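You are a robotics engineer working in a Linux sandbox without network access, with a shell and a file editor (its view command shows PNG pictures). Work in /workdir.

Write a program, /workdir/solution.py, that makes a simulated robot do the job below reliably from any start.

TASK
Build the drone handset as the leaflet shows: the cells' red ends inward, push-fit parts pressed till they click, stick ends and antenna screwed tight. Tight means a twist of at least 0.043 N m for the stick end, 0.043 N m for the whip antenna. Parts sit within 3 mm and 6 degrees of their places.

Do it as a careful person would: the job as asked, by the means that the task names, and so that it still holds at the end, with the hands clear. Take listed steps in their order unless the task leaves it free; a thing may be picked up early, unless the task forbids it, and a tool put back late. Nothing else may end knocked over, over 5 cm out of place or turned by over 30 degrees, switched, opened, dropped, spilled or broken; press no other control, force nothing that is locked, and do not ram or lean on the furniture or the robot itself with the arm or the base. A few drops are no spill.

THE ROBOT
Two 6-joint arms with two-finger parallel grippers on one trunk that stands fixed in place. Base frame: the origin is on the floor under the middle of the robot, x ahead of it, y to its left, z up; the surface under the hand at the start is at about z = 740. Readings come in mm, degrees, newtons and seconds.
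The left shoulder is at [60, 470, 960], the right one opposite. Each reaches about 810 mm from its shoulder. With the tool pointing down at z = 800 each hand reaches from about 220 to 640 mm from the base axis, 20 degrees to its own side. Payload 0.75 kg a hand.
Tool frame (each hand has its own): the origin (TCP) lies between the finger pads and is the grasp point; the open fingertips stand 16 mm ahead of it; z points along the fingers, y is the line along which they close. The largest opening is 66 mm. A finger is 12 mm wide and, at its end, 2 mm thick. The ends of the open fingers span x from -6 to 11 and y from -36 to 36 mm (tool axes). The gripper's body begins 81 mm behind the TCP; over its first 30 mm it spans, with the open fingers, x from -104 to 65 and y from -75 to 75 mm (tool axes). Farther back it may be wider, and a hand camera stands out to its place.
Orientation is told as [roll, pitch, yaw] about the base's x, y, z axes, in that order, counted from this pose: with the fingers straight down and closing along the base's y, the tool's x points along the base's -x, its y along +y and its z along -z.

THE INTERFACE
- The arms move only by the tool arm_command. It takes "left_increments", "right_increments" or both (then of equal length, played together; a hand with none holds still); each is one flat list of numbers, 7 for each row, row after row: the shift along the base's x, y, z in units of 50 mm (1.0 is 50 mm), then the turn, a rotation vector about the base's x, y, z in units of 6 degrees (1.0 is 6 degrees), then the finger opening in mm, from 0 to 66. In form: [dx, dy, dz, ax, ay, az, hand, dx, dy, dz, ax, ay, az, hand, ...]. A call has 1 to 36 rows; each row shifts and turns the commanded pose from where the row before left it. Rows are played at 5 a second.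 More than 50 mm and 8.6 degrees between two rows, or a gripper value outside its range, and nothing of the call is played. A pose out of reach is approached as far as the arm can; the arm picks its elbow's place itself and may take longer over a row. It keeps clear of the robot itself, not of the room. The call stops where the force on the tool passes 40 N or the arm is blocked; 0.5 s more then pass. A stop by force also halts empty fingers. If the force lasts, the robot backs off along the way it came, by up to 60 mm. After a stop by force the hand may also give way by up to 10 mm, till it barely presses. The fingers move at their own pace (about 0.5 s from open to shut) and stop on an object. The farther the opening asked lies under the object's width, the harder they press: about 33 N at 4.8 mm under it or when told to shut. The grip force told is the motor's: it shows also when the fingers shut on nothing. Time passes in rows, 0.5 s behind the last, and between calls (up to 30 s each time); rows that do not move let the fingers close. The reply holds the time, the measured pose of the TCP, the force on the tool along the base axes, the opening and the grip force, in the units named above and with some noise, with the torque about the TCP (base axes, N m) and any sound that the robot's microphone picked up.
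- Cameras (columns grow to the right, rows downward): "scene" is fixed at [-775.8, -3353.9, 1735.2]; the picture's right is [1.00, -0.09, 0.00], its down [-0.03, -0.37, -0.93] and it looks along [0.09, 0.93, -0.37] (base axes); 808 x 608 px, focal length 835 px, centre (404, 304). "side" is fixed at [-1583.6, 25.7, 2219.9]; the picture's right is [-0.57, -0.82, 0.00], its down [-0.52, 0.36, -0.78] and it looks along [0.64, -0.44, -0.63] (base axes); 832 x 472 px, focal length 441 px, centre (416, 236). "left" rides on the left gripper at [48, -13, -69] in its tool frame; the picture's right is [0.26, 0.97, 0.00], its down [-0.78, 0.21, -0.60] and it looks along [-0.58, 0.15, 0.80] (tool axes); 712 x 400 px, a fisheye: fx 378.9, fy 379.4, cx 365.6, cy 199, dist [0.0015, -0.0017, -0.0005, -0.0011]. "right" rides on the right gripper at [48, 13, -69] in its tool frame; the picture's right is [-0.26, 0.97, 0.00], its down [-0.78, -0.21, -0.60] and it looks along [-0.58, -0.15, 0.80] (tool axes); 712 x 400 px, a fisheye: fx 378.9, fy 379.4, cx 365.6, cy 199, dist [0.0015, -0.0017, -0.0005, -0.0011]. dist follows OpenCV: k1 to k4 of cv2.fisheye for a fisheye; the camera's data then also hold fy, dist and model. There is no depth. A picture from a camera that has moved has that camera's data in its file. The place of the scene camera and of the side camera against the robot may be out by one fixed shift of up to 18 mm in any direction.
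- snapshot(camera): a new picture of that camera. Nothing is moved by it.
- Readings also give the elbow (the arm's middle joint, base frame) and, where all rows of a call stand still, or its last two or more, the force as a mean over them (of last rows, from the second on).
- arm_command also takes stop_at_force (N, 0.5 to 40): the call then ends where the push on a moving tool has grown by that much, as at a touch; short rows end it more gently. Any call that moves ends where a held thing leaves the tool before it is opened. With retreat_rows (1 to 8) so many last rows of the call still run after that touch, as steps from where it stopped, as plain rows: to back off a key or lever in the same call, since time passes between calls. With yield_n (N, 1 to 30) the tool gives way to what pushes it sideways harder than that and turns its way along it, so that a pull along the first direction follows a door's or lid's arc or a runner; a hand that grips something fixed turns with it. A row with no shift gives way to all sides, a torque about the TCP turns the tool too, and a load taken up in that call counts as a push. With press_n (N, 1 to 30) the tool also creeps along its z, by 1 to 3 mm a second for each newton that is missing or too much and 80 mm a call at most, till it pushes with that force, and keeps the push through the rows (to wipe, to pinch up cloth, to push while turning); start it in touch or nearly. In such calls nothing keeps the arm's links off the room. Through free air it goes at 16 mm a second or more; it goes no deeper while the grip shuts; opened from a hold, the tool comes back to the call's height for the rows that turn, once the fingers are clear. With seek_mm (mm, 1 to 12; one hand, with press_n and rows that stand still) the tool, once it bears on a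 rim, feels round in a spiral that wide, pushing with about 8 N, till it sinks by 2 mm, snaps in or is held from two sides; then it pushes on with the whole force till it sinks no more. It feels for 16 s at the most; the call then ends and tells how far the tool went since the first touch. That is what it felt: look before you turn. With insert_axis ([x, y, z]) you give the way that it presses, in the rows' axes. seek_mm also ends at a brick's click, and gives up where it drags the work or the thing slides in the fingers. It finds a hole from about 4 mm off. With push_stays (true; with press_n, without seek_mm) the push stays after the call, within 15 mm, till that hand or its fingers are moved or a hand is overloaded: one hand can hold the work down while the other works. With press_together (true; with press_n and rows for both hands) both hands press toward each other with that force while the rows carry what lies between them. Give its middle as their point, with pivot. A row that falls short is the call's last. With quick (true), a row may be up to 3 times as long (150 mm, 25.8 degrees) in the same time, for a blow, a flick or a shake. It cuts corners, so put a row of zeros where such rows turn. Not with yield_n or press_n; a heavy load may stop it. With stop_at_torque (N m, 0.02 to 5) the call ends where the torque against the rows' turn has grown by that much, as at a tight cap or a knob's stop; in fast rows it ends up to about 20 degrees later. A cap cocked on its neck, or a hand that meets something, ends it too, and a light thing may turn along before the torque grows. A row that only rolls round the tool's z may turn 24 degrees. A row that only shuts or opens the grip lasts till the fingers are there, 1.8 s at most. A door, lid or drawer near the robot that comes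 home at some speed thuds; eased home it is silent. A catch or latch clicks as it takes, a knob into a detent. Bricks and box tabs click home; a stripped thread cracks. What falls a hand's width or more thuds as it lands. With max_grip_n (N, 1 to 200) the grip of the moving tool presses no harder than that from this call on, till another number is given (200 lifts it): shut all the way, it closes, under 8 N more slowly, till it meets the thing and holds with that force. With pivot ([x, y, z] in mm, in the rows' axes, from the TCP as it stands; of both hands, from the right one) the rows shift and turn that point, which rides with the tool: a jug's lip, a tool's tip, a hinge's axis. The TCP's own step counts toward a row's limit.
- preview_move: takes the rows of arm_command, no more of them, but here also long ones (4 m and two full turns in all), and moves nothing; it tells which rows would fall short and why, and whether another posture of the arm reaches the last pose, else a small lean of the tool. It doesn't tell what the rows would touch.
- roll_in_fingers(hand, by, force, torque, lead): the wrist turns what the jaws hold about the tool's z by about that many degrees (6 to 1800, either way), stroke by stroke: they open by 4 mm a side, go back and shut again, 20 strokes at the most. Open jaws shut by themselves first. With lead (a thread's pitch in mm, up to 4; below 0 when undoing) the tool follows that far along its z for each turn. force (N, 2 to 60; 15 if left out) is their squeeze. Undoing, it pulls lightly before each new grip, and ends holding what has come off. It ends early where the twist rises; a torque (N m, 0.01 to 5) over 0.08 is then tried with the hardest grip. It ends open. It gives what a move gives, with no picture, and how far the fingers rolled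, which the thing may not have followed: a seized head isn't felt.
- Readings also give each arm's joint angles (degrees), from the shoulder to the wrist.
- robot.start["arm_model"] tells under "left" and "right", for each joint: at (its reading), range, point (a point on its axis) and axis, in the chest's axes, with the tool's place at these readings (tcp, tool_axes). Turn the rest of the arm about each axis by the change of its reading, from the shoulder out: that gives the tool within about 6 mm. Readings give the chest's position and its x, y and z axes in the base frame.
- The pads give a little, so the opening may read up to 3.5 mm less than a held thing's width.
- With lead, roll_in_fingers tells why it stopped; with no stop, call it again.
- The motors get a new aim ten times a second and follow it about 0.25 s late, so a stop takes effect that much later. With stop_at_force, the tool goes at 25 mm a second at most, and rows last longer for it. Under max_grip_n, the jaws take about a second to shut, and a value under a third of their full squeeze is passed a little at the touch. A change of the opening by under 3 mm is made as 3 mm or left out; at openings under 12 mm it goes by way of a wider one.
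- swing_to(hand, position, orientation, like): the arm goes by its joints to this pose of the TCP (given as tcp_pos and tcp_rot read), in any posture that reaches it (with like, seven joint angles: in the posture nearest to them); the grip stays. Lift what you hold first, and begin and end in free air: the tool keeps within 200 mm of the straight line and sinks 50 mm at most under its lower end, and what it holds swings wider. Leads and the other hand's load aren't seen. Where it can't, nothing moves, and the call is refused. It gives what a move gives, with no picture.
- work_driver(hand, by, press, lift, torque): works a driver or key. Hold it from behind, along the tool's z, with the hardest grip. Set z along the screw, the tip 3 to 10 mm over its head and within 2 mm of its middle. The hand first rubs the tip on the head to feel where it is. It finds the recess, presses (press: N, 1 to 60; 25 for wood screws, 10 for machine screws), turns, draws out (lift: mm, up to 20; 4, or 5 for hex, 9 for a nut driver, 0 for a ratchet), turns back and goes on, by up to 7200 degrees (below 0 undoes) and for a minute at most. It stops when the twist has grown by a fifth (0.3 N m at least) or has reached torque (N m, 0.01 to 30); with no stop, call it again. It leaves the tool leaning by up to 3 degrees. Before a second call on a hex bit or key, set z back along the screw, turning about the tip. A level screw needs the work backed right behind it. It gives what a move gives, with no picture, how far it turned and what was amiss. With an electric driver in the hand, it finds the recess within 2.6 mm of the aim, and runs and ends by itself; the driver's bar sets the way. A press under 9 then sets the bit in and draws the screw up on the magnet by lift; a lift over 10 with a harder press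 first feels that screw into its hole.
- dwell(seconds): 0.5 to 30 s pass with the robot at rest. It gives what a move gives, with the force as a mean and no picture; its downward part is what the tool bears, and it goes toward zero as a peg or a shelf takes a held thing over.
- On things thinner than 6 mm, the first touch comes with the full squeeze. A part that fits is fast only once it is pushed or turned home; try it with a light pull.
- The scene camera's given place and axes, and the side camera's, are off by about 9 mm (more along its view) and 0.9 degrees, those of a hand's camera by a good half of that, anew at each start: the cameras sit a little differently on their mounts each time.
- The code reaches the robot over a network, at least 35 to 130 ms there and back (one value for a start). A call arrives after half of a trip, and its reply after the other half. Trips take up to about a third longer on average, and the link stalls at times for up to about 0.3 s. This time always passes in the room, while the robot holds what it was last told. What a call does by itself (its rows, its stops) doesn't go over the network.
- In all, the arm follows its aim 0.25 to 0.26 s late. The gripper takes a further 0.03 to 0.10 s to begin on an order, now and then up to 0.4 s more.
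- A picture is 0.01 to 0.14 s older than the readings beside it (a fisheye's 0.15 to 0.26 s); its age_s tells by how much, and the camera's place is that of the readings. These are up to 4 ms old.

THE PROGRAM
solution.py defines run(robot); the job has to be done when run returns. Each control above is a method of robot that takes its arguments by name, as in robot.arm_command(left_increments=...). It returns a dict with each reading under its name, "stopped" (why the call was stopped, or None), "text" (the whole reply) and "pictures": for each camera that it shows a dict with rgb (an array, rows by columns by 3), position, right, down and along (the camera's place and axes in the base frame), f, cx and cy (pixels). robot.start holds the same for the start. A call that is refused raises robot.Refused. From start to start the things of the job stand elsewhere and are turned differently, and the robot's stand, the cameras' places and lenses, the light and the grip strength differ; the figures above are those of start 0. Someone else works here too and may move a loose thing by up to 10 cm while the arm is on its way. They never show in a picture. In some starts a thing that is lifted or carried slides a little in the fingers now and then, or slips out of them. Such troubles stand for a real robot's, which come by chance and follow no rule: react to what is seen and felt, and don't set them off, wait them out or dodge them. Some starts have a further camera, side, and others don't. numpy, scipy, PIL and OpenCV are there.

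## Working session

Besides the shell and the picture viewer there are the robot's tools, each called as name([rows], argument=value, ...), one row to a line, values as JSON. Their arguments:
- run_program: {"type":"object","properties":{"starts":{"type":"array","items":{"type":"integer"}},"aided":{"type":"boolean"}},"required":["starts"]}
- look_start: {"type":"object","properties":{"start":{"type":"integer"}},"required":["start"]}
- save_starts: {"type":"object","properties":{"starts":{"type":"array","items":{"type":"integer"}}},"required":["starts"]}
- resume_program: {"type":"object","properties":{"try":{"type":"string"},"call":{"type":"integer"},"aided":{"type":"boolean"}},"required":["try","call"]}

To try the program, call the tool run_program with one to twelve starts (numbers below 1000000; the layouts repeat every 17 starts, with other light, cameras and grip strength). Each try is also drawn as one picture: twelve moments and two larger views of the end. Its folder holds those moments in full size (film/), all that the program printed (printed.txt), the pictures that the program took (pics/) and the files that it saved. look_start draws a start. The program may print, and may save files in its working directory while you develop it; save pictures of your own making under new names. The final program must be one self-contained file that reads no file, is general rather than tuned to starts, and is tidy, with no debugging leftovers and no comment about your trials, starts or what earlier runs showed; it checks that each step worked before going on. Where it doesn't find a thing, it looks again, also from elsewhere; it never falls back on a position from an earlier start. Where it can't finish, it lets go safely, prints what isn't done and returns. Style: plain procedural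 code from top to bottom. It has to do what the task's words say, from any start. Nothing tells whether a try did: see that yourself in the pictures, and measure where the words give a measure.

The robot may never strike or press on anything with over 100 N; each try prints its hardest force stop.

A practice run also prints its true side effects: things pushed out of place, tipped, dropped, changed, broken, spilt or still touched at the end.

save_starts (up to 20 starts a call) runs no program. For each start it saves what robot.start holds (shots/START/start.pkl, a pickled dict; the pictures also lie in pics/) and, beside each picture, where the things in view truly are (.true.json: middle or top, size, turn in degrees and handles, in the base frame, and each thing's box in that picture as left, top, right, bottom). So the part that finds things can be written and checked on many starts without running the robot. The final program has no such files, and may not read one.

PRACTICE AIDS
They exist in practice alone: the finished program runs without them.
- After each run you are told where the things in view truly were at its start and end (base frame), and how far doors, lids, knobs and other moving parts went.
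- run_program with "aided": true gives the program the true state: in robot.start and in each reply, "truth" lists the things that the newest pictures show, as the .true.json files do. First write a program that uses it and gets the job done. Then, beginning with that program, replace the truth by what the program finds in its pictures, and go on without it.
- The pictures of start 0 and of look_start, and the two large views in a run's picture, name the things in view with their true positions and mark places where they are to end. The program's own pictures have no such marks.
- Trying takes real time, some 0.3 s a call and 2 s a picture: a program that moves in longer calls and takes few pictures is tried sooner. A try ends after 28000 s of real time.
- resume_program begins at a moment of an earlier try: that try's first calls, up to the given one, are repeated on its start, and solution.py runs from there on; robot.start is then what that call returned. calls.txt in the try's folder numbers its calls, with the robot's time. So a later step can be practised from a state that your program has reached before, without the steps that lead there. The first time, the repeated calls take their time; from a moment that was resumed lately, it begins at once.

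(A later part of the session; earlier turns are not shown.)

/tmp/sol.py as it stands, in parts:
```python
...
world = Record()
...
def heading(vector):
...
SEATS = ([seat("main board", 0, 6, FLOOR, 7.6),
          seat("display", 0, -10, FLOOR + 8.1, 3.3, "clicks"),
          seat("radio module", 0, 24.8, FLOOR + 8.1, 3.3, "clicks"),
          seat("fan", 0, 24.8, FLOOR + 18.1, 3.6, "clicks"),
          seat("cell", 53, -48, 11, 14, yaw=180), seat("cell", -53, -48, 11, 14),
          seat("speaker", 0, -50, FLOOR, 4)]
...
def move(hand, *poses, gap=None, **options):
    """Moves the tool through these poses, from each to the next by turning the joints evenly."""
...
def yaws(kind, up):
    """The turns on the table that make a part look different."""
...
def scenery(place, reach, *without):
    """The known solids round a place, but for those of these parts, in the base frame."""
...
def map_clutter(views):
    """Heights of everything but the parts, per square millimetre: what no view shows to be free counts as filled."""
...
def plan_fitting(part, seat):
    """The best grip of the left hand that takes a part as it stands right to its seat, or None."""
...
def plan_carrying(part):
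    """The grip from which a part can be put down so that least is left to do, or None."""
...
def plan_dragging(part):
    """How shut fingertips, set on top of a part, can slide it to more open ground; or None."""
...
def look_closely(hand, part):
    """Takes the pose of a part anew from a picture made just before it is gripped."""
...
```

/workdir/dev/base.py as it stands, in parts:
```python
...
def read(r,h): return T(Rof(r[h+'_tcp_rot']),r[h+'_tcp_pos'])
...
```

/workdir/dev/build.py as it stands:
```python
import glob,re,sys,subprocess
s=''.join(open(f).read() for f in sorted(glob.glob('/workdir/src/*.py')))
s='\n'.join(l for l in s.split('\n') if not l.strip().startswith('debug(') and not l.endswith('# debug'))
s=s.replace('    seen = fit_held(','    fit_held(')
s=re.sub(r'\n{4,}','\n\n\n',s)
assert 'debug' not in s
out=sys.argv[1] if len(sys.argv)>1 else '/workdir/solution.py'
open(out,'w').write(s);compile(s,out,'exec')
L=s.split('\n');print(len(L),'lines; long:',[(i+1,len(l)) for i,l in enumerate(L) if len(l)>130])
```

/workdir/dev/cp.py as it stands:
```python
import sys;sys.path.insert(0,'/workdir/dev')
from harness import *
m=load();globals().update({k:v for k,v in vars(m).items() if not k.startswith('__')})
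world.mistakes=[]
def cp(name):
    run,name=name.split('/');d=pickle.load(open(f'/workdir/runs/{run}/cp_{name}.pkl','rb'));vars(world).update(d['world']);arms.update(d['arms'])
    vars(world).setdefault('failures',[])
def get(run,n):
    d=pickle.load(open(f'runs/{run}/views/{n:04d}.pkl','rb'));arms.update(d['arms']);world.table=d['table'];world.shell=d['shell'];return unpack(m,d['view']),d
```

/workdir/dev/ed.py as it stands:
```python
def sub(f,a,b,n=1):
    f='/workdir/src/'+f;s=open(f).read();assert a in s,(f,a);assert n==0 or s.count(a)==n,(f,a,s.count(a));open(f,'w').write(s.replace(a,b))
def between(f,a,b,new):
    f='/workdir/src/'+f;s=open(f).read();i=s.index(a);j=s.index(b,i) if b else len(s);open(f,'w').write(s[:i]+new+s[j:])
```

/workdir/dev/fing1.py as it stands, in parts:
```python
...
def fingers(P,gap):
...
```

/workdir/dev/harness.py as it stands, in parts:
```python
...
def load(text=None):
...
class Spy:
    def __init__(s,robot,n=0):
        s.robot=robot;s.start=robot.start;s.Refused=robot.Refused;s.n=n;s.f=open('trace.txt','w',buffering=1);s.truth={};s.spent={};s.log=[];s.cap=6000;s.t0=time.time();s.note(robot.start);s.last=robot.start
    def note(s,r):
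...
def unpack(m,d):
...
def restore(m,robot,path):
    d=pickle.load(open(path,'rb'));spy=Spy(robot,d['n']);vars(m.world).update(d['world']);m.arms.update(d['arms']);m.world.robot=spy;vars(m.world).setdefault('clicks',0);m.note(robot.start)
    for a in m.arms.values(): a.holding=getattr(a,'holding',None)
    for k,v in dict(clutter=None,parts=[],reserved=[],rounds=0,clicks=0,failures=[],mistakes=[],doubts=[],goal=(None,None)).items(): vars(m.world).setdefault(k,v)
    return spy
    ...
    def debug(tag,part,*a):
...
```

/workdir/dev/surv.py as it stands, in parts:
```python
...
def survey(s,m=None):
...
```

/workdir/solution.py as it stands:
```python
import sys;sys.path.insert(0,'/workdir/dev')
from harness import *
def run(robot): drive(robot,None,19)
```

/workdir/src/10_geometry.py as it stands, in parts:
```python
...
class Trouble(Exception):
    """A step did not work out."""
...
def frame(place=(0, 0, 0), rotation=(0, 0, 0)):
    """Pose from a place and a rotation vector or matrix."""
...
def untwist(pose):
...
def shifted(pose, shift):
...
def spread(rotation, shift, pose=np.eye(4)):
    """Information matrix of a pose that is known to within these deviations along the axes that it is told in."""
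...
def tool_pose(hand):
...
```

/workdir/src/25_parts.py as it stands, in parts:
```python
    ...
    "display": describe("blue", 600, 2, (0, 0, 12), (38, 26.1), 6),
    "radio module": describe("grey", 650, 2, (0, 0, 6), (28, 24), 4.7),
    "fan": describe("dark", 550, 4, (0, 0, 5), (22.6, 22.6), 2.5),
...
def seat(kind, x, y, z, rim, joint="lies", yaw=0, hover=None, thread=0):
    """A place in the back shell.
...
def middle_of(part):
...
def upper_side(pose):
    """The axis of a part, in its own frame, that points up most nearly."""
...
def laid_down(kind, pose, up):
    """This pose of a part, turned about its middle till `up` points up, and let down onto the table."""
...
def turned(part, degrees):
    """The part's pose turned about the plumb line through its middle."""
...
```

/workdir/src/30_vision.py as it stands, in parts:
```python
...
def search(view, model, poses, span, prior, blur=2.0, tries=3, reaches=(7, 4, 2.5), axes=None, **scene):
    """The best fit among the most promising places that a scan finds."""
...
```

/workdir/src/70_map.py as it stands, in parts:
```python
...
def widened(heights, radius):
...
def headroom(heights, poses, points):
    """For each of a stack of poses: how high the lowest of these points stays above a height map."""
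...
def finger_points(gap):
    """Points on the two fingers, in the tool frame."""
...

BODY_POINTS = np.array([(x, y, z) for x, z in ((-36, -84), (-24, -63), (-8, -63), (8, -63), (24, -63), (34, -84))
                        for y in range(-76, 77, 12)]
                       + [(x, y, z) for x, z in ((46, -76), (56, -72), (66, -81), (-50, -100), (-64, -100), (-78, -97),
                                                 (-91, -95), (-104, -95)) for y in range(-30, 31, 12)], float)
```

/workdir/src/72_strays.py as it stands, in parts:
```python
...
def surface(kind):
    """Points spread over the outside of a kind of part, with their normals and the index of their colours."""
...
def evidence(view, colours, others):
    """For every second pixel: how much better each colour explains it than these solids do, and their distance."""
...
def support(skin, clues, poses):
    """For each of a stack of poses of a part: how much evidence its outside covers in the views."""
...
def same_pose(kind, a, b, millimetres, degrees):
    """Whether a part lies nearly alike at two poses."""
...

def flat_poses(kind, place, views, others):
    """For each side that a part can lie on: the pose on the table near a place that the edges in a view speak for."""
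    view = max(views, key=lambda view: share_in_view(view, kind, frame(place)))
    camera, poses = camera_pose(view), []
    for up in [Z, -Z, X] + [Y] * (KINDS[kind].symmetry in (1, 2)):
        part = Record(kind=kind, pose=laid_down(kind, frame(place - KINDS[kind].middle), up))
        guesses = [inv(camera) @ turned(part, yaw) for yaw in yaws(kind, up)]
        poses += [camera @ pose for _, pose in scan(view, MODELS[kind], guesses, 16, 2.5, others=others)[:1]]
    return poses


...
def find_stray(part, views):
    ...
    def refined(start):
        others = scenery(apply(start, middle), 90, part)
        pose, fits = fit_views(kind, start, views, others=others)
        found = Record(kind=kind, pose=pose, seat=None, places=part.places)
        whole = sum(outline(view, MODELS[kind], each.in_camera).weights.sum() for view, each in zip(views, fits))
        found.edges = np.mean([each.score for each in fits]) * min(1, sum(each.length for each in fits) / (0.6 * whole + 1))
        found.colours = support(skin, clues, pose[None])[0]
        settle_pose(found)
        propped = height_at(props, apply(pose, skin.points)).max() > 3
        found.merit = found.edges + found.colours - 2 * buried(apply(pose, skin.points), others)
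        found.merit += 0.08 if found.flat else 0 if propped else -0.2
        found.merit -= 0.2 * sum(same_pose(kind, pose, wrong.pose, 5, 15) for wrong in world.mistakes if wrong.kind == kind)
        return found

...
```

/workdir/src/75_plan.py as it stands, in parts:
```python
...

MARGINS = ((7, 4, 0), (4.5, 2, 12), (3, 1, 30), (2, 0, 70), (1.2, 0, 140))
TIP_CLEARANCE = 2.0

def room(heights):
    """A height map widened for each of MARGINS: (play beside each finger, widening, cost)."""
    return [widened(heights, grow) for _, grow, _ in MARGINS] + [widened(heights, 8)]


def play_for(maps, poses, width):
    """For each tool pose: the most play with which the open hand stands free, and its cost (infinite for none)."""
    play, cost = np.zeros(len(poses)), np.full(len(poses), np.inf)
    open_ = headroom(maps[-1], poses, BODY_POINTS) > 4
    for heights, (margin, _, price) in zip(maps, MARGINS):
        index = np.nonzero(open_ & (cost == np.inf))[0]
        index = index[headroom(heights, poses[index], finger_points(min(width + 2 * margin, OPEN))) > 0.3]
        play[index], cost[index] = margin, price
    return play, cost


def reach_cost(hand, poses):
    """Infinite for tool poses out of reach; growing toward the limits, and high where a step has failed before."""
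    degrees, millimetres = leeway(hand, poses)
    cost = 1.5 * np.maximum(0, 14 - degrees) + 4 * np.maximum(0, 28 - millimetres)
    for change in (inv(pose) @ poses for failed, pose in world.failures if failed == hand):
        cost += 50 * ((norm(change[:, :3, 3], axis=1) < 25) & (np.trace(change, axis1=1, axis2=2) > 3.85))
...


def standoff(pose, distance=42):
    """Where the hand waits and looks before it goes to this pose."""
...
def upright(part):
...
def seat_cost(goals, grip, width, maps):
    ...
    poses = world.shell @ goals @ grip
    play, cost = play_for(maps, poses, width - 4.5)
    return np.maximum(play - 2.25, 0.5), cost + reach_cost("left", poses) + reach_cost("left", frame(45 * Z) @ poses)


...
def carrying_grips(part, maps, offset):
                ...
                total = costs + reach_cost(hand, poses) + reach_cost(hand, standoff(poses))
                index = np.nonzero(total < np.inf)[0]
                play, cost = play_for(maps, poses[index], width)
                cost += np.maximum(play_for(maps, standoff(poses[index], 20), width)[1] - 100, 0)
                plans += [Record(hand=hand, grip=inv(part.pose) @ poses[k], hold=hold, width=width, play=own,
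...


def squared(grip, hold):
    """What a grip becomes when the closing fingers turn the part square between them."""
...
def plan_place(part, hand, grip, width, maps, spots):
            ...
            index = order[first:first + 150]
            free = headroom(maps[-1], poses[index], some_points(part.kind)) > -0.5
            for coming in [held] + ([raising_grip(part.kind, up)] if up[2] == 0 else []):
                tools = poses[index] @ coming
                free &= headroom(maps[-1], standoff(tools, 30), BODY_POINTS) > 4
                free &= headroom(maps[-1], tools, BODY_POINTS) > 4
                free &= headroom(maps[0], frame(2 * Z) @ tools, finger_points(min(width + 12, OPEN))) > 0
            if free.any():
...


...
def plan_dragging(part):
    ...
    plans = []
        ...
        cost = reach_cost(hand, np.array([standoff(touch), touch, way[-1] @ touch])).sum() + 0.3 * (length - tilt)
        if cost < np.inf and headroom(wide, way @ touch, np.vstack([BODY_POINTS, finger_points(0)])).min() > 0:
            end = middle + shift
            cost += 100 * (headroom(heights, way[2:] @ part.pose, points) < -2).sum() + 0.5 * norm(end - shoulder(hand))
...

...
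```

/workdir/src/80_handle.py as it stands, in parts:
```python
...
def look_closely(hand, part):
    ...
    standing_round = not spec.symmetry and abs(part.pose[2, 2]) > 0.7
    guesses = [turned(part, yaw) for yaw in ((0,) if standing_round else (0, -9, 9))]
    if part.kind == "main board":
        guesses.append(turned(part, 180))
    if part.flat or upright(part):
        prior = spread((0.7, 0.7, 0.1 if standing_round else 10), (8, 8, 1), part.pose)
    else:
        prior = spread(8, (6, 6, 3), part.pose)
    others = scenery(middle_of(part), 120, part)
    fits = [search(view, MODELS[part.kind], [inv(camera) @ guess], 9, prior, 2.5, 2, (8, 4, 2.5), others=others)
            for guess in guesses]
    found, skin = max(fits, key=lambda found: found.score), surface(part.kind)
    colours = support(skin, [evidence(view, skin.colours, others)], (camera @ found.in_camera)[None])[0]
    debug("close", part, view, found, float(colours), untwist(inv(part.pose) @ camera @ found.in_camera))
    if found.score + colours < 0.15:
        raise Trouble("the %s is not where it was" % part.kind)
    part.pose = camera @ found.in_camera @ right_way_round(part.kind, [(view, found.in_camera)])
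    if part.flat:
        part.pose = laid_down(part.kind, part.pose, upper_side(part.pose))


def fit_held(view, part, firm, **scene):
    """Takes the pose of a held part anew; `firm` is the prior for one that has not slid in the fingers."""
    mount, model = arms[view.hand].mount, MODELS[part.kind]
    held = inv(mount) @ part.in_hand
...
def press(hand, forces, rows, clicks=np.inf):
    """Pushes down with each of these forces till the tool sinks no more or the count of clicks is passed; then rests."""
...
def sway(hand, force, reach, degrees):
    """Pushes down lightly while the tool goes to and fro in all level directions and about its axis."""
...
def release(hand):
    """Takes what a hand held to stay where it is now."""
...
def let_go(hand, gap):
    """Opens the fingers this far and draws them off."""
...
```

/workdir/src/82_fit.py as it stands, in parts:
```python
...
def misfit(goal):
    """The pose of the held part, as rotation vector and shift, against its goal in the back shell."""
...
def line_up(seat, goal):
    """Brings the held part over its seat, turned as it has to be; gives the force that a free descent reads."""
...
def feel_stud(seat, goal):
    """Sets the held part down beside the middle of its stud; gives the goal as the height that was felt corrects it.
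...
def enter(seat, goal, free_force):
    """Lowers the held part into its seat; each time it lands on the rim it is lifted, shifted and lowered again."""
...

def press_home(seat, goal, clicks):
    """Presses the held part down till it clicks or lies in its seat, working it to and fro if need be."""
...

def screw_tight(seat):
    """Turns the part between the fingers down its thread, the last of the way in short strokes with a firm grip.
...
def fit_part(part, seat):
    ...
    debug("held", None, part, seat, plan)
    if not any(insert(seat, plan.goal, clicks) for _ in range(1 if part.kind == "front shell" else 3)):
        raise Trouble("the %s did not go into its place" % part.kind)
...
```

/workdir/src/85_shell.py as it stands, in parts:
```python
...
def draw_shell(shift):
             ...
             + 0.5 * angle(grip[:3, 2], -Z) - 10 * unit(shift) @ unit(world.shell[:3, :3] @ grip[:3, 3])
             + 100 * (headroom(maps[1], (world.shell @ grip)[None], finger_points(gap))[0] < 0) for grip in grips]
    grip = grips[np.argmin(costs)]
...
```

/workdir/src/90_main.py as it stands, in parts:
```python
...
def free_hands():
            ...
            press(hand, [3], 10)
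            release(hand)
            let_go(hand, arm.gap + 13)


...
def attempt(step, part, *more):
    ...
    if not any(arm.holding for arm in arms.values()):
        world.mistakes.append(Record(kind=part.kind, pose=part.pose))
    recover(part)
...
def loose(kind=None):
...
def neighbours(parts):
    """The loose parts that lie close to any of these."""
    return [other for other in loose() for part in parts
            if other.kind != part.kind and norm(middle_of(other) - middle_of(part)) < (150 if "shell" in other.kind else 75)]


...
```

View /tmp/m.jpg

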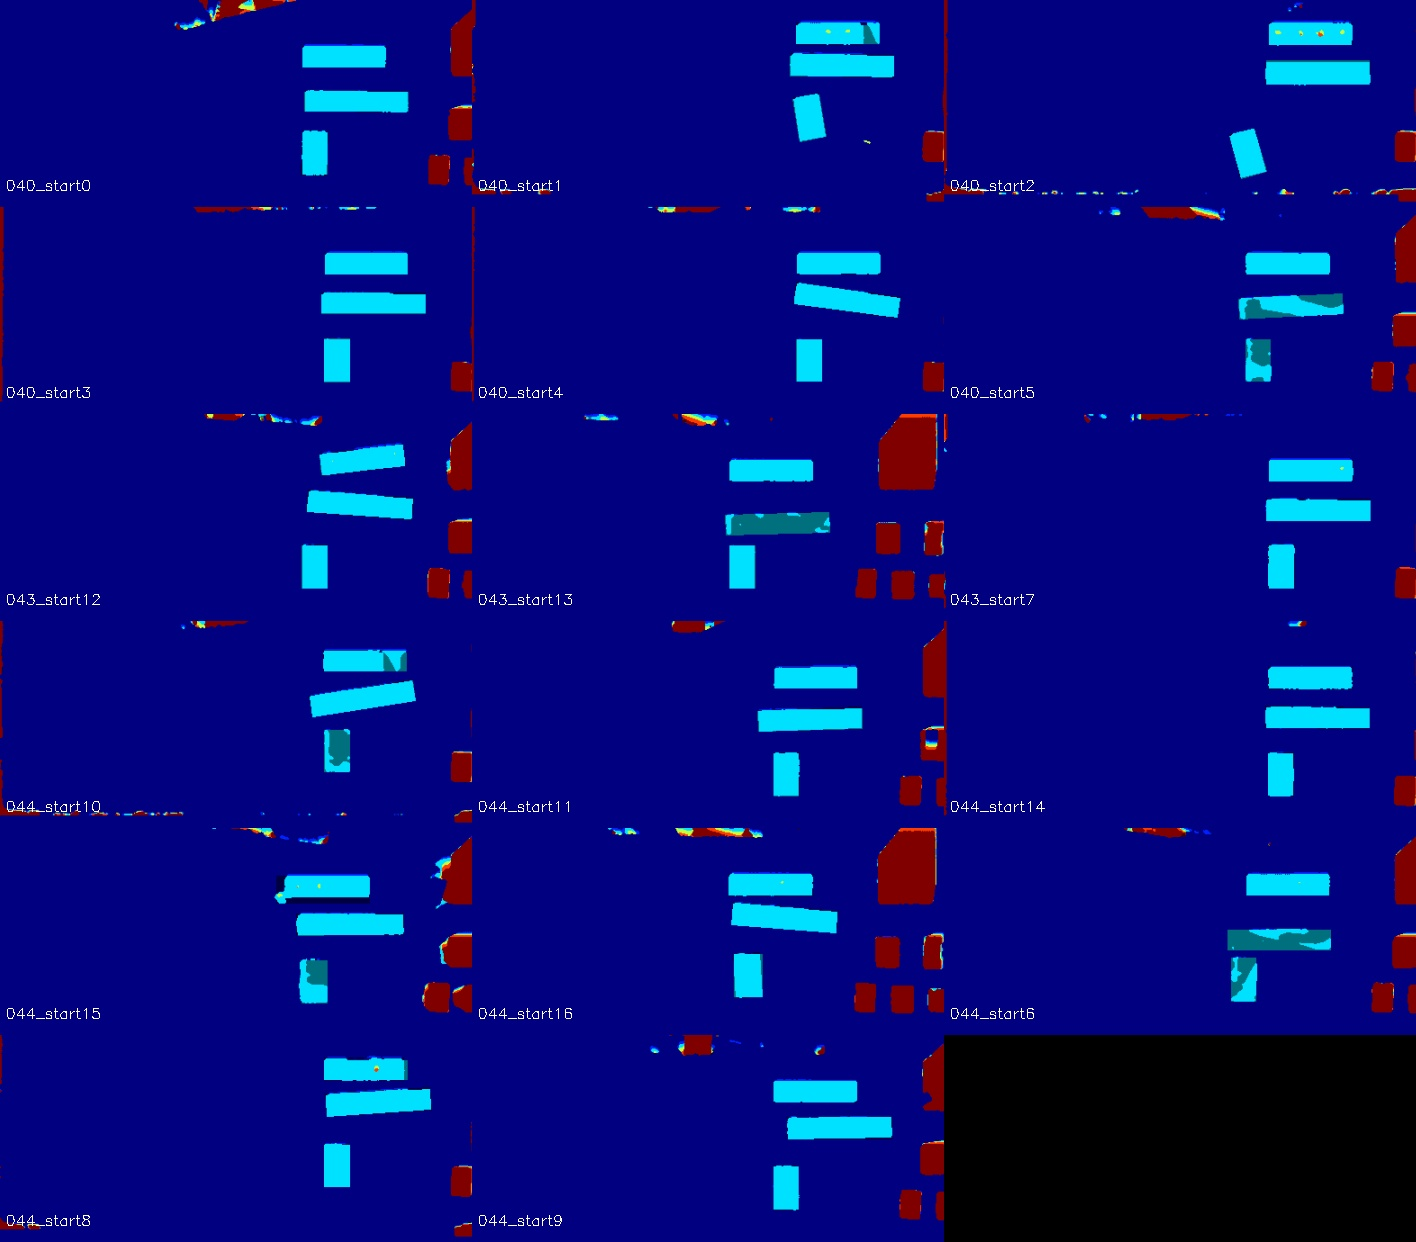

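```bash
cd /workdir && cat > dev/closes.py <<'E'
import glob,re,sys
out=[];n=0
for f in sorted(glob.glob(f'runs/{sys.argv[1]}_start*/trace.txt')):
    L=[l for l in open(f) if '] #' in l]
    for i,l in enumerate(L):
        m=re.match(r'\[(\d+)\] # close (\D+) (-?[\d.]+) (-?[\d.]+) \[(.*)\]',l)
        if m:
            n+=1;s,c=float(m[3]),float(m[4])
            nxt=next((q for q in L[i+1:] if re.search('# (close|hand |TROUBLE)',q)),'')
            if s+c<0.62 or s<.36: out.append((round(s+c,2),f.split('/')[1][9:],m[1],m[2],s,c,re.sub(' +',' ',m[5]),'->',' '.join(nxt.split()[2:6])[:28]))
print(n)
for o in sorted(out): print(*o)
E
python3 dev/closes.py 044; grep -h "# hand " runs/044*/trace.txt | awk '{for(i=4;i<=NF;i++) if ($i ~ /^-?[0-9.]+$/) {if ($i<0.33) print $4,$5,$6; break}}' | sort | tr '\n' ';'
```

```text
309
-0.95 15 160 display 0.01 -0.96 -0. -0. -1.2 -4.9 -6.3 -0.1 -> TROUBLE the display is
-0.41 10 1070 antenna 0.13 -0.54 -0. -0.2 -0. -5.6 -1.8 -0.  -> TROUBLE the antenna is
-0.27 15 1365 antenna 0.15 -0.42  0.1 -0.1 -0. 1.4 -10.5 -0.2 -> TROUBLE the antenna is
0.06 15 605 switch 0.2 -0.14 -8.1 -0.1 -0.1 -0.5 1.5 -6.7 -> TROUBLE the switch is
0.17 15 540 switch 0.25 -0.08  0.1 0. -0.8 1.7 3.2 0.3 -> TROUBLE the fingers did
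0.27 15 521 switch 0.29 -0.02  -4.3 0. -0.1 0.2 -0.8 -11.  -> close switch 0.32 -0.02
0.3 15 523 switch 0.32 -0.02  0.5 0.4 0. 0.2 -0.6 0.7 -> hand switch 0.1 [0.
0.42 9 465 switch 0.25 0.17  -0.2 0. -11.6 5.5 1.2 -0.1 -> TROUBLE the fingers did
0.44 15 1170 stick end 0.2 0.24  -7.5 0. 0. 0.3 -8. -12.4 -> TROUBLE the stick end
0.47 10 207 radio module 0.69 -0.22  0.2 -0. 0.3 -0.4 0.1 -0.3 -> hand radio module 0.76
0.49 15 796 switch 0.62 -0.13  3.8 8.9 7.8 -1. -0.1 2.1 -> close switch 0.72 0.18
0.54 16 101 stick end 0.35 0.19 14.4 -0. 3.1 -1.2 -5.2 5.6 -> close stick end 0.5
0.56 15 436 switch 0.41 0.15 -0.1 -0.1 -1.2 -0.3 0.3 0.  -> hand switch 0.7 [
0.57 16 482 switch 0.41 0.16 -0.1 -0.4 1.1 -0.3 -0.5 -0.  -> hand switch 0.54 [-0.4
0.57 16 540 switch 0.4 0.17 -0. -0.2 0.5 -0.5 0.8 -0.1 -> hand switch 0.55 [-0.2
0.6 11 384 switch 0.4 0.2  0.2 -0.1 0.2 1. -0.1 -0.1 -> hand switch 0.64 [
0.6 14 508 switch 0.45 0.15  0.1 -0.4 1.8 -0. 0.3 0.1 -> hand switch 0.55 [
0.61 6 431 switch 0.37 0.24  0.2 -0.1 -0. -0.9 0.1 -0.1 -> hand switch 0.58 [-0.
0.66 15 1168 stick end 0.34 0.32  2.1 -0.1 0. -0.1 -5.9 -8.  -> close stick end 0.2
0.72 15 1178 stick end 0.18 0.54 16.8 0. 0. 0. 3.4 1.9 -> close stick end 0.33
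0.92 15 1180 stick end 0.33 0.59  4.3 0. -0. 0.1 -2.2 -5.  -> TROUBLE the fingers did
antenna 0.28 [-0.;stick end 0.24;switch 0.1 [0.;switch 0.17 [;
```

```bash
cd /workdir && python3 - <<'E'
import sys;sys.path.insert(0,'dev')
from ed import *
sub('25_parts.py','(28, 24), 4.7)','(28, 24), 5.3)')
sub('72_strays.py','''        found.merit -= 0.2 * sum(same_pose(kind, pose, wrong.pose, 5, 15) for wrong in world.mistakes if wrong.kind == kind)
''','''        found.merit -= 0.2 * times_missed(kind, pose)
''')
sub('72_strays.py','''def flat_poses(''','''def times_missed(kind, pose):
    """How often a part of this kind could not be taken at about this pose."""
    return sum(same_pose(kind, pose, missed.pose, 5, 15) for missed in world.misses if missed.kind == kind)


def flat_poses(''')
sub('50_calibration.py','world.mistakes','world.misses')
sub('90_main.py','world.mistakes','world.misses')
between('80_handle.py','    guesses = [turned(part, yaw) for yaw in ((0,)','    part.pose = camera @ found.in_camera @ right','''    if part.flat or upright(part):
        prior = spread((0.7, 0.7, 0.1 if standing_round else 10), (8, 8, 1), part.pose)
    else:
        prior = spread(8, (6, 6, 3), part.pose)
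    others = scenery(middle_of(part), 120, part)

    def best_fit(turns, span):
        return search(view, MODELS[part.kind], [inv(camera) @ turned(part, yaw) for yaw in turns], span, prior, 2.5,
                      2 + len(turns) // 4, (8, 4, 2.5), others=others)

    turns = [0] if standing_round else [0, -9, 9, 180] if part.kind == "main board" else [0, -9, 9]
    found, skin = max((best_fit([yaw], 9) for yaw in turns), key=lambda found: found.score), surface(part.kind)
    if found.score < 0.36 and part.flat:
        turns = yaws(part.kind, upper_side(part.pose))
        found = max(found, best_fit(turns - np.median(turns), 13), key=lambda found: found.score)
    colours = support(skin, [evidence(view, skin.colours, others)], (camera @ found.in_camera)[None])[0]
    debug("close", part, view, found, float(colours), untwist(inv(part.pose) @ camera @ found.in_camera))
    if min(found.score + colours, 1.5 * found.score) < 0.45 - 0.12 * min(times_missed(part.kind, part.pose), 2):
        raise Trouble("the %s is not where it was" % part.kind)
''')
sub('80_handle.py','''    release(hand)
    let_go(hand, arm.gap + 13)
    part.pose = laid_down(''','''    too_high = tool_pose(hand)[2, 3] > goal[2, 3] + 5
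    release(hand)
    let_go(hand, arm.gap + 13)
    if too_high:
        raise Trouble("the %s came down on something" % part.kind)
    part.pose = laid_down(''')
# margins
sub('75_plan.py','MARGINS = ((7, 4, 0), (4.5, 2, 12), (3, 1, 30), (2, 0, 70), (1.2, 0, 140))','MARGINS = ((12, 4, 0), (7, 4, 2), (4.5, 2, 14), (3, 1, 32), (2, 0, 72), (1.2, 0, 142))')
between('75_plan.py','def room(','def reach_cost','''def room(heights):
    """A height map at several widenings: 8 mm for the gripper's body, less for the fingers."""
    return {grow: widened(heights, grow) for grow in (0, 1, 2, 4, 8)}


def body_free(maps, poses):
    return headroom(maps[8], poses, BODY_POINTS) > 4


def play_for(maps, poses, width):
    """For each tool pose: the most play with which the open hand stands free, and its cost (infinite for none)."""
    play, cost, open_ = np.zeros(len(poses)), np.full(len(poses), np.inf), body_free(maps, poses)
    for margin, grow, price in MARGINS:
        index = np.nonzero(open_ & (cost == np.inf))[0]
        index = index[headroom(maps[grow], poses[index], finger_points(min(width + 2 * margin, OPEN))) > 0.3]
        play[index], cost[index] = margin, price
    return play, cost


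''')
sub('75_plan.py','MARGINS = (','# Play beside each open finger, the widening of the height map that goes with it, and its cost.\nMARGINS = (')
sub('75_plan.py','np.maximum(play - 2.25, 0.5)','np.clip(play - 2.25, 0.5, 4.75)')
sub('75_plan.py','''                index = np.nonzero(total < np.inf)[0]
''','''                index = np.nonzero(total < np.inf)[0]
                index = index[body_free(maps, standoff(poses[index]))]
''')
sub('75_plan.py','headroom(maps[-1], poses[index], some_points','headroom(maps[8], poses[index], some_points')
sub('75_plan.py','''                free &= headroom(maps[-1], standoff(tools, 30), BODY_POINTS) > 4
                free &= headroom(maps[-1], tools, BODY_POINTS) > 4
                free &= headroom(maps[0], frame''','''                free &= body_free(maps, tools) & body_free(maps, standoff(tools, 20)) & body_free(maps, standoff(tools))
                free &= headroom(maps[4], frame''')
sub('85_shell.py','headroom(maps[1],','headroom(maps[2],')
sub('75_plan.py','''        if cost < np.inf and headroom(wide, way @ touch, np.vstack([BODY_POINTS, finger_points(0)])).min() > 0:
''','''        passed = np.concatenate([standoff(touch)[None], standoff(touch, 20)[None], way @ touch])
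        if cost < np.inf and headroom(wide, passed, np.vstack([BODY_POINTS, finger_points(0)])).min() > 0:
''')
sub('70_map.py','''((-36, -84), (-24, -63), (-8, -63), (8, -63), (24, -63), (34, -84))
                        for y in range(-76, 77, 12)]
''','''((-36, -84), (-24, -63), (-8, -63), (8, -63), (24, -63), (34, -84))
                        for y in np.linspace(-76, 76, 13)]
                       + [(x, y, -102) for x in (-34, -17, 0, 17, 34) for y in (-76, 76)]
''')
sub('90_main.py','''    return [other for other in loose() for part in parts
            if other.kind != part.kind and norm(middle_of(other) - middle_of(part)) < (150 if "shell" in other.kind else 75)]
''','''    return [other for other in loose() for part in parts if other.kind != part.kind
            and norm(middle_of(other) - middle_of(part)) < (150 if other.kind in ("front shell", "antenna") else 75)]
''')
# regrip
between('82_fit.py','def press_home','def screw_tight','''def grip_anew(plan):
    """Lets the held part settle level in its seat, and takes it again as was planned."""
    arm, pose = arms["left"], world.shell @ plan.goal @ frame(misfit(plan.goal)[3:])
    move("left", gap=arm.gap + 2 * plan.slack + 2.2)
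    move("left", shifted(pose @ plan.grip, 5 * Z), shifted(pose @ plan.grip, Z), speed=8)
    move("left", gap=0, pause=3)
    arm.holding.in_hand = inv(squared(inv(pose) @ tool_pose("left"), plan.hold))


def press_home(seat, plan, goal, clicks):
    """Presses the held part down till it clicks or lies in its seat, working it to and fro if need be."""
    for effort in range(3):
        if world.clicks > clicks:
            break
        if effort == 2 and seat.kind in ("display", "radio module", "fan", "front shell"):
            grip_anew(plan)
        elif effort or seat.kind == "front shell":
            sway("left", 3, 3 if seat.kind == "front shell" else 1.5, 2)
        press("left", (6, 13, 19, 23, 27, 29)[:4 + effort] if seat.joint == "clicks" else [6], 6, clicks)
        error = misfit(goal)
        debug("home", None, effort, world.clicks - clicks, error)
        if seat.joint != "clicks" and norm(error[3:5]) < 4.5 and error[5] < (2.2 if seat.joint == "lies" else seat.rim - 2):
            return True
    return seat.joint == "clicks" and world.clicks > clicks


def insert(seat, plan, clicks):
    """Brings the held part into its seat, or onto the start of its thread; tells whether it got there."""
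    free_force = line_up(seat, plan.goal)
    goal = feel_stud(seat, plan.goal) if seat.joint == "screws" else plan.goal
    return enter(seat, goal, free_force) and press_home(seat, plan, goal, clicks)


''')
sub('82_fit.py','insert(seat, plan.goal, clicks) for','insert(seat, plan, clicks) for')
E
sed -i 's/mistakes=\[\]/misses=[]/' dev/harness.py dev/cp.py; grep -n "maps\[" src/*.py | cut -c1-140; grep -n "def search" -A14 src/30_vision.py; grep -n "def turned" -A5 src/*.py
```

```text
src/75_plan.py:16:    return headroom(maps[8], poses, BODY_POINTS) > 4
src/75_plan.py:24:        index = index[headroom(maps[grow], poses[index], finger_points(min(width + 2 * margin, OPEN))) > 0.3]
src/75_plan.py:185:            free = headroom(maps[8], poses[index], some_points(part.kind)) > -0.5
src/75_plan.py:189:                free &= headroom(maps[4], frame(2 * Z) @ tools, finger_points(min(width + 12, OPEN))) > 0
src/85_shell.py:45:             + 100 * (headroom(maps[2], (world.shell @ grip)[None], finger_points(gap))[0] < 0) for grip in grips]
196:def search(view, model, poses, span, prior, blur=2.0, tries=3, reaches=(7, 4, 2.5), axes=None, **scene):
197-    """The best fit among the most promising places that a scan finds."""
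198-    starts = [pose for _, pose in scan(view, model, poses, span, blur, axes, **scene)[:tries]] + poses[:1]
199-    return max((fit(view, model, pose, prior, reaches, **scene) for pose in starts), key=lambda found: found.score)
200-
201-
202-def fuse(pose, prior, sightings, doubt):
203-    """Joins sightings (pose, information) into one pose; `doubt` is the information of each camera's own pose."""
204-    total, pull = prior.copy(), np.zeros(6)
205-    for seen, information in sightings:
206-        information = information @ inv(information + doubt) @ doubt
207-        total += information
208-        pull += information @ untwist(inv(pose) @ seen)
209-    return pose @ twist(np.linalg.solve(total, pull))
210-
src/25_parts.py:86:def turned(part, degrees):
src/25_parts.py-87-    """The part's pose turned about the plumb line through its middle."""
src/25_parts.py-88-    return frame(middle_of(part), degrees * Z) @ frame(-middle_of(part)) @ part.pose
```

```bash
cd /workdir && python3 - <<'E'
import sys;sys.path.insert(0,'dev')
from ed import *
sub('75_plan.py','''        index = index[headroom(maps[grow], poses[index], finger_points(min(width + 2 * margin, OPEN))) > 0.3]
''','''        fingers = finger_points(min(width + 2 * margin, OPEN))
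        index = index[headroom(maps[grow], poses[index], fingers) > max(0.3, margin / 8)]
''')
E
for s in 14 15 16 8 9 10 11; do grep "# stroke\|# SEAT 1[78]\|CHECKPOINT done18" runs/044_start$s/trace.txt | grep -B1 "SEAT\|CHECK" | grep stroke | sed -e 's/np.float64//g' -e 's/.*stroke//' | awk '{printf "%s %s %s %.2f %.2f %.2f | ", $1,$3,$4,substr($5,3),substr($6,2),substr($7,2)}'; echo; done; grep -h "# felt" runs/044*/trace.txt | awk '{print $(NF-1),$NF}' | tr -d ']' | tr '\n' ';'; grep -c "# slid" runs/044*/trace.txt | tr '\n' ' '
```

```text
2263 0 0.11 0.20 0.18 0.23 | 2269 0 0.12 0.27 0.23 0.18 | 1360 0 0.13 0.21 0.19 0.22 | 
2273 0 0.11 0.21 0.30 0.22 | 2260 0 0.11 0.18 0.25 0.16 | 1360 0 0.13 0.14 0.21 0.18 | 
2260 0 0.11 0.21 0.23 0.17 | 2262 0 0.11 0.17 0.17 0.18 | 1360 0 0.15 0.20 0.25 0.19 | 
2272 0 0.09 0.21 0.17 0.10 | 2341 0 0.11 0.14 0.10 0.27 | 1360 0 0.1 0.12 0.22 0.17 | 
2264 0 0.1 0.18 0.25 0.16 | 2270 0 0.06 0.23 0.10 0.13 | 1360 0 0.11 0.15 0.23 0.13 | 
2269 0 0.1 0.24 0.16 0.19 | 2272 0 0.11 0.21 0.27 0.12 | 1387 0 0.12 0.18 0.21 0.18 | 
2271 0 0.11 0.23 0.26 0.18 | 1360 0 0.11 0.12 0.24 0.17 | 
11.1 9.5;10.6 9.5;9.2 6.8;11.1 9.5;9.6 6.8;10.7 9.5;10.3 9.5;9.8 6.8;10.2 9.5;10.9 9.5;9.5 6.8;10.5 9.5;10.1 9.5; 6.8;10.3 9.5;10.5 9.5;9.3 6.8;10.2 9.5;10.8 9.5;9.5 6.8;runs/044_start10/trace.txt:0 runs/044_start11/trace.txt:0 runs/044_start14/trace.txt:0 runs/044_start15/trace.txt:0 runs/044_start16/trace.txt:0 runs/044_start6/trace.txt:0 runs/044_start8/trace.txt:0 runs/044_start9/trace.txt:0 
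```

```bash
cd /workdir && cat > /tmp/t.py <<'E'
import sys;sys.path.insert(0,'dev')
from cp import *
m.debug=lambda tag,part,*a:print(tag,[x.score if hasattr(x,'score') else x for x in a if not hasattr(x,'image')]) if tag=='close' else 0
# look_closely on the turned switch
cp('044_start9/done8');v,d=get('044_start9',465)
p=Record(kind='switch',seat=None,places=[],flat=True,pose=laid_down('switch',frame((337,122,740),-77*Z),Z));world.parts=[q for q in world.parts if q.seat is not None]+[p]
m.take_view=lambda h:v
t=time.time();m.look_closely('left',p);print(middle_of(p),heading(p.pose[:3,0]),time.time()-t)
for run in ('044_start10','044_start15','044_start11'):
    cp(run+'/shell');world.clutter=None;map_clutter([unpack(m,d) for d in pickle.load(open(f'runs/{run}/survey.pkl','rb'))[:27]])
    t=time.time();out=[]
    for p in loose():
        seat=[s for s in SEATS if s.kind==p.kind][0];q=plan_fitting(p,seat);k='F'
        if not q: q=plan_carrying(p);k='C'
        if not q: q=plan_dragging(p);k='D'
        out.append(f"{p.kind[:5]} {k}{q.hand[0]} {q.cost:.0f} p{getattr(q,'play',0):.0f}" if q else p.kind+' NONE')
    print(run,round(time.time()-t),'; '.join(out))
E
python3 /tmp/t.py; cat > dev/lint.py <<'E'
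import ast,builtins,sys,symtable
s=open(sys.argv[1]).read();t=ast.parse(s);st=symtable.symtable(s,'s','exec')
G={x.get_name() for x in st.get_symbols() if x.is_assigned() or x.is_imported() or x.is_namespace()}
used=set()
def walk(tb):
    for x in tb.get_symbols():
        if x.is_referenced() and (x.is_global() or tb is st):
            used.add(x.get_name())
            if x.get_name() not in G and not hasattr(builtins,x.get_name()): print('undefined',x.get_name(),tb.get_name())
    for c in tb.get_children(): walk(c)
walk(st);print('unused globals',sorted(G-used))
for f in ast.walk(t):
    if isinstance(f,ast.FunctionDef):
        names=[n for n in ast.walk(f) if isinstance(n,ast.Name)]
        un={n.id for n in names if isinstance(n.ctx,ast.Store)}|{a.arg for a in f.args.args}
        un-={n.id for n in names if isinstance(n.ctx,ast.Load)}|{'_'}
        if un: print('unused in',f.name,un)
E
python3 dev/build.py /tmp/sol.py; python3 dev/lint.py /tmp/sol.py
```

```text
close [np.float64(0.5108919688405703), 0.2435670956997286, array([-0.06, -0.25, 20.47, -2.98, -3.92,  0.05])]
[332.5  124.09 755.25] -56.52933830078439 0.8408281803131104
044_start10 14 front Fl 7 p12; gimba Fl 7 p12; gimba Fl 10 p12; main  Fl 8 p12; displ Cr 38 p12; fan Cr 58 p12; cell Cl 52 p7; cell Fl 26 p12; speak Cr 25 p12; switc Cr 48 p12; switc Cr 56 p12; switc Cr 187 p12; switc Cr 215 p7; knob Cr 35 p12; stick Cl 166 p7; stick Fl 1 p12; anten Cr 22 p12; radio Cr 40 p12; knob Cr 129 p2
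044_start15 21 front Fl 8 p12; gimba Fl 12 p12; gimba Fl 9 p12; main  Fl 10 p12; displ Cr 47 p12; fan Cr 14 p12; cell Cr 73 p12; cell Cl 56 p7; speak Cr 30 p12; switc Cr 182 p12; knob Cr 18 p12; knob Cr 46 p12; stick Cr 171 p12; anten Cr 22 p12; switc Cl 163 p12; switc Cr 209 p7; radio Fl 7 p12; switc Cr 65 p12
044_start11 12 front Fl 10 p12; gimba Fl 8 p12; gimba Fl 9 p12; main  Fl 7 p12; displ Cr 59 p12; fan Cr 115 p12; cell Cr 102 p12; cell Fl 24 p12; speak Cr 32 p12; switc Cr 98 p4; switc Cr 35 p12; switc Cl 302 p7; knob Cr 28 p12; knob Cr 27 p12; stick Cr 159 p12; stick Cr 241 p4; anten Cr 25 p12; switc Fl 20 p12; radio Fl 44 p12
2365 lines; long: [(1244, 134), (2165, 135)]
unused globals ['run']
unused in accept {'mask'}
```

```bash
cd /workdir && ./go && sed -i 's/s.cap=6000/s.cap=7500/' dev/harness.py && rm -rf src_bak4 && cp -r src src_bak4
```

```text
(no output)
```

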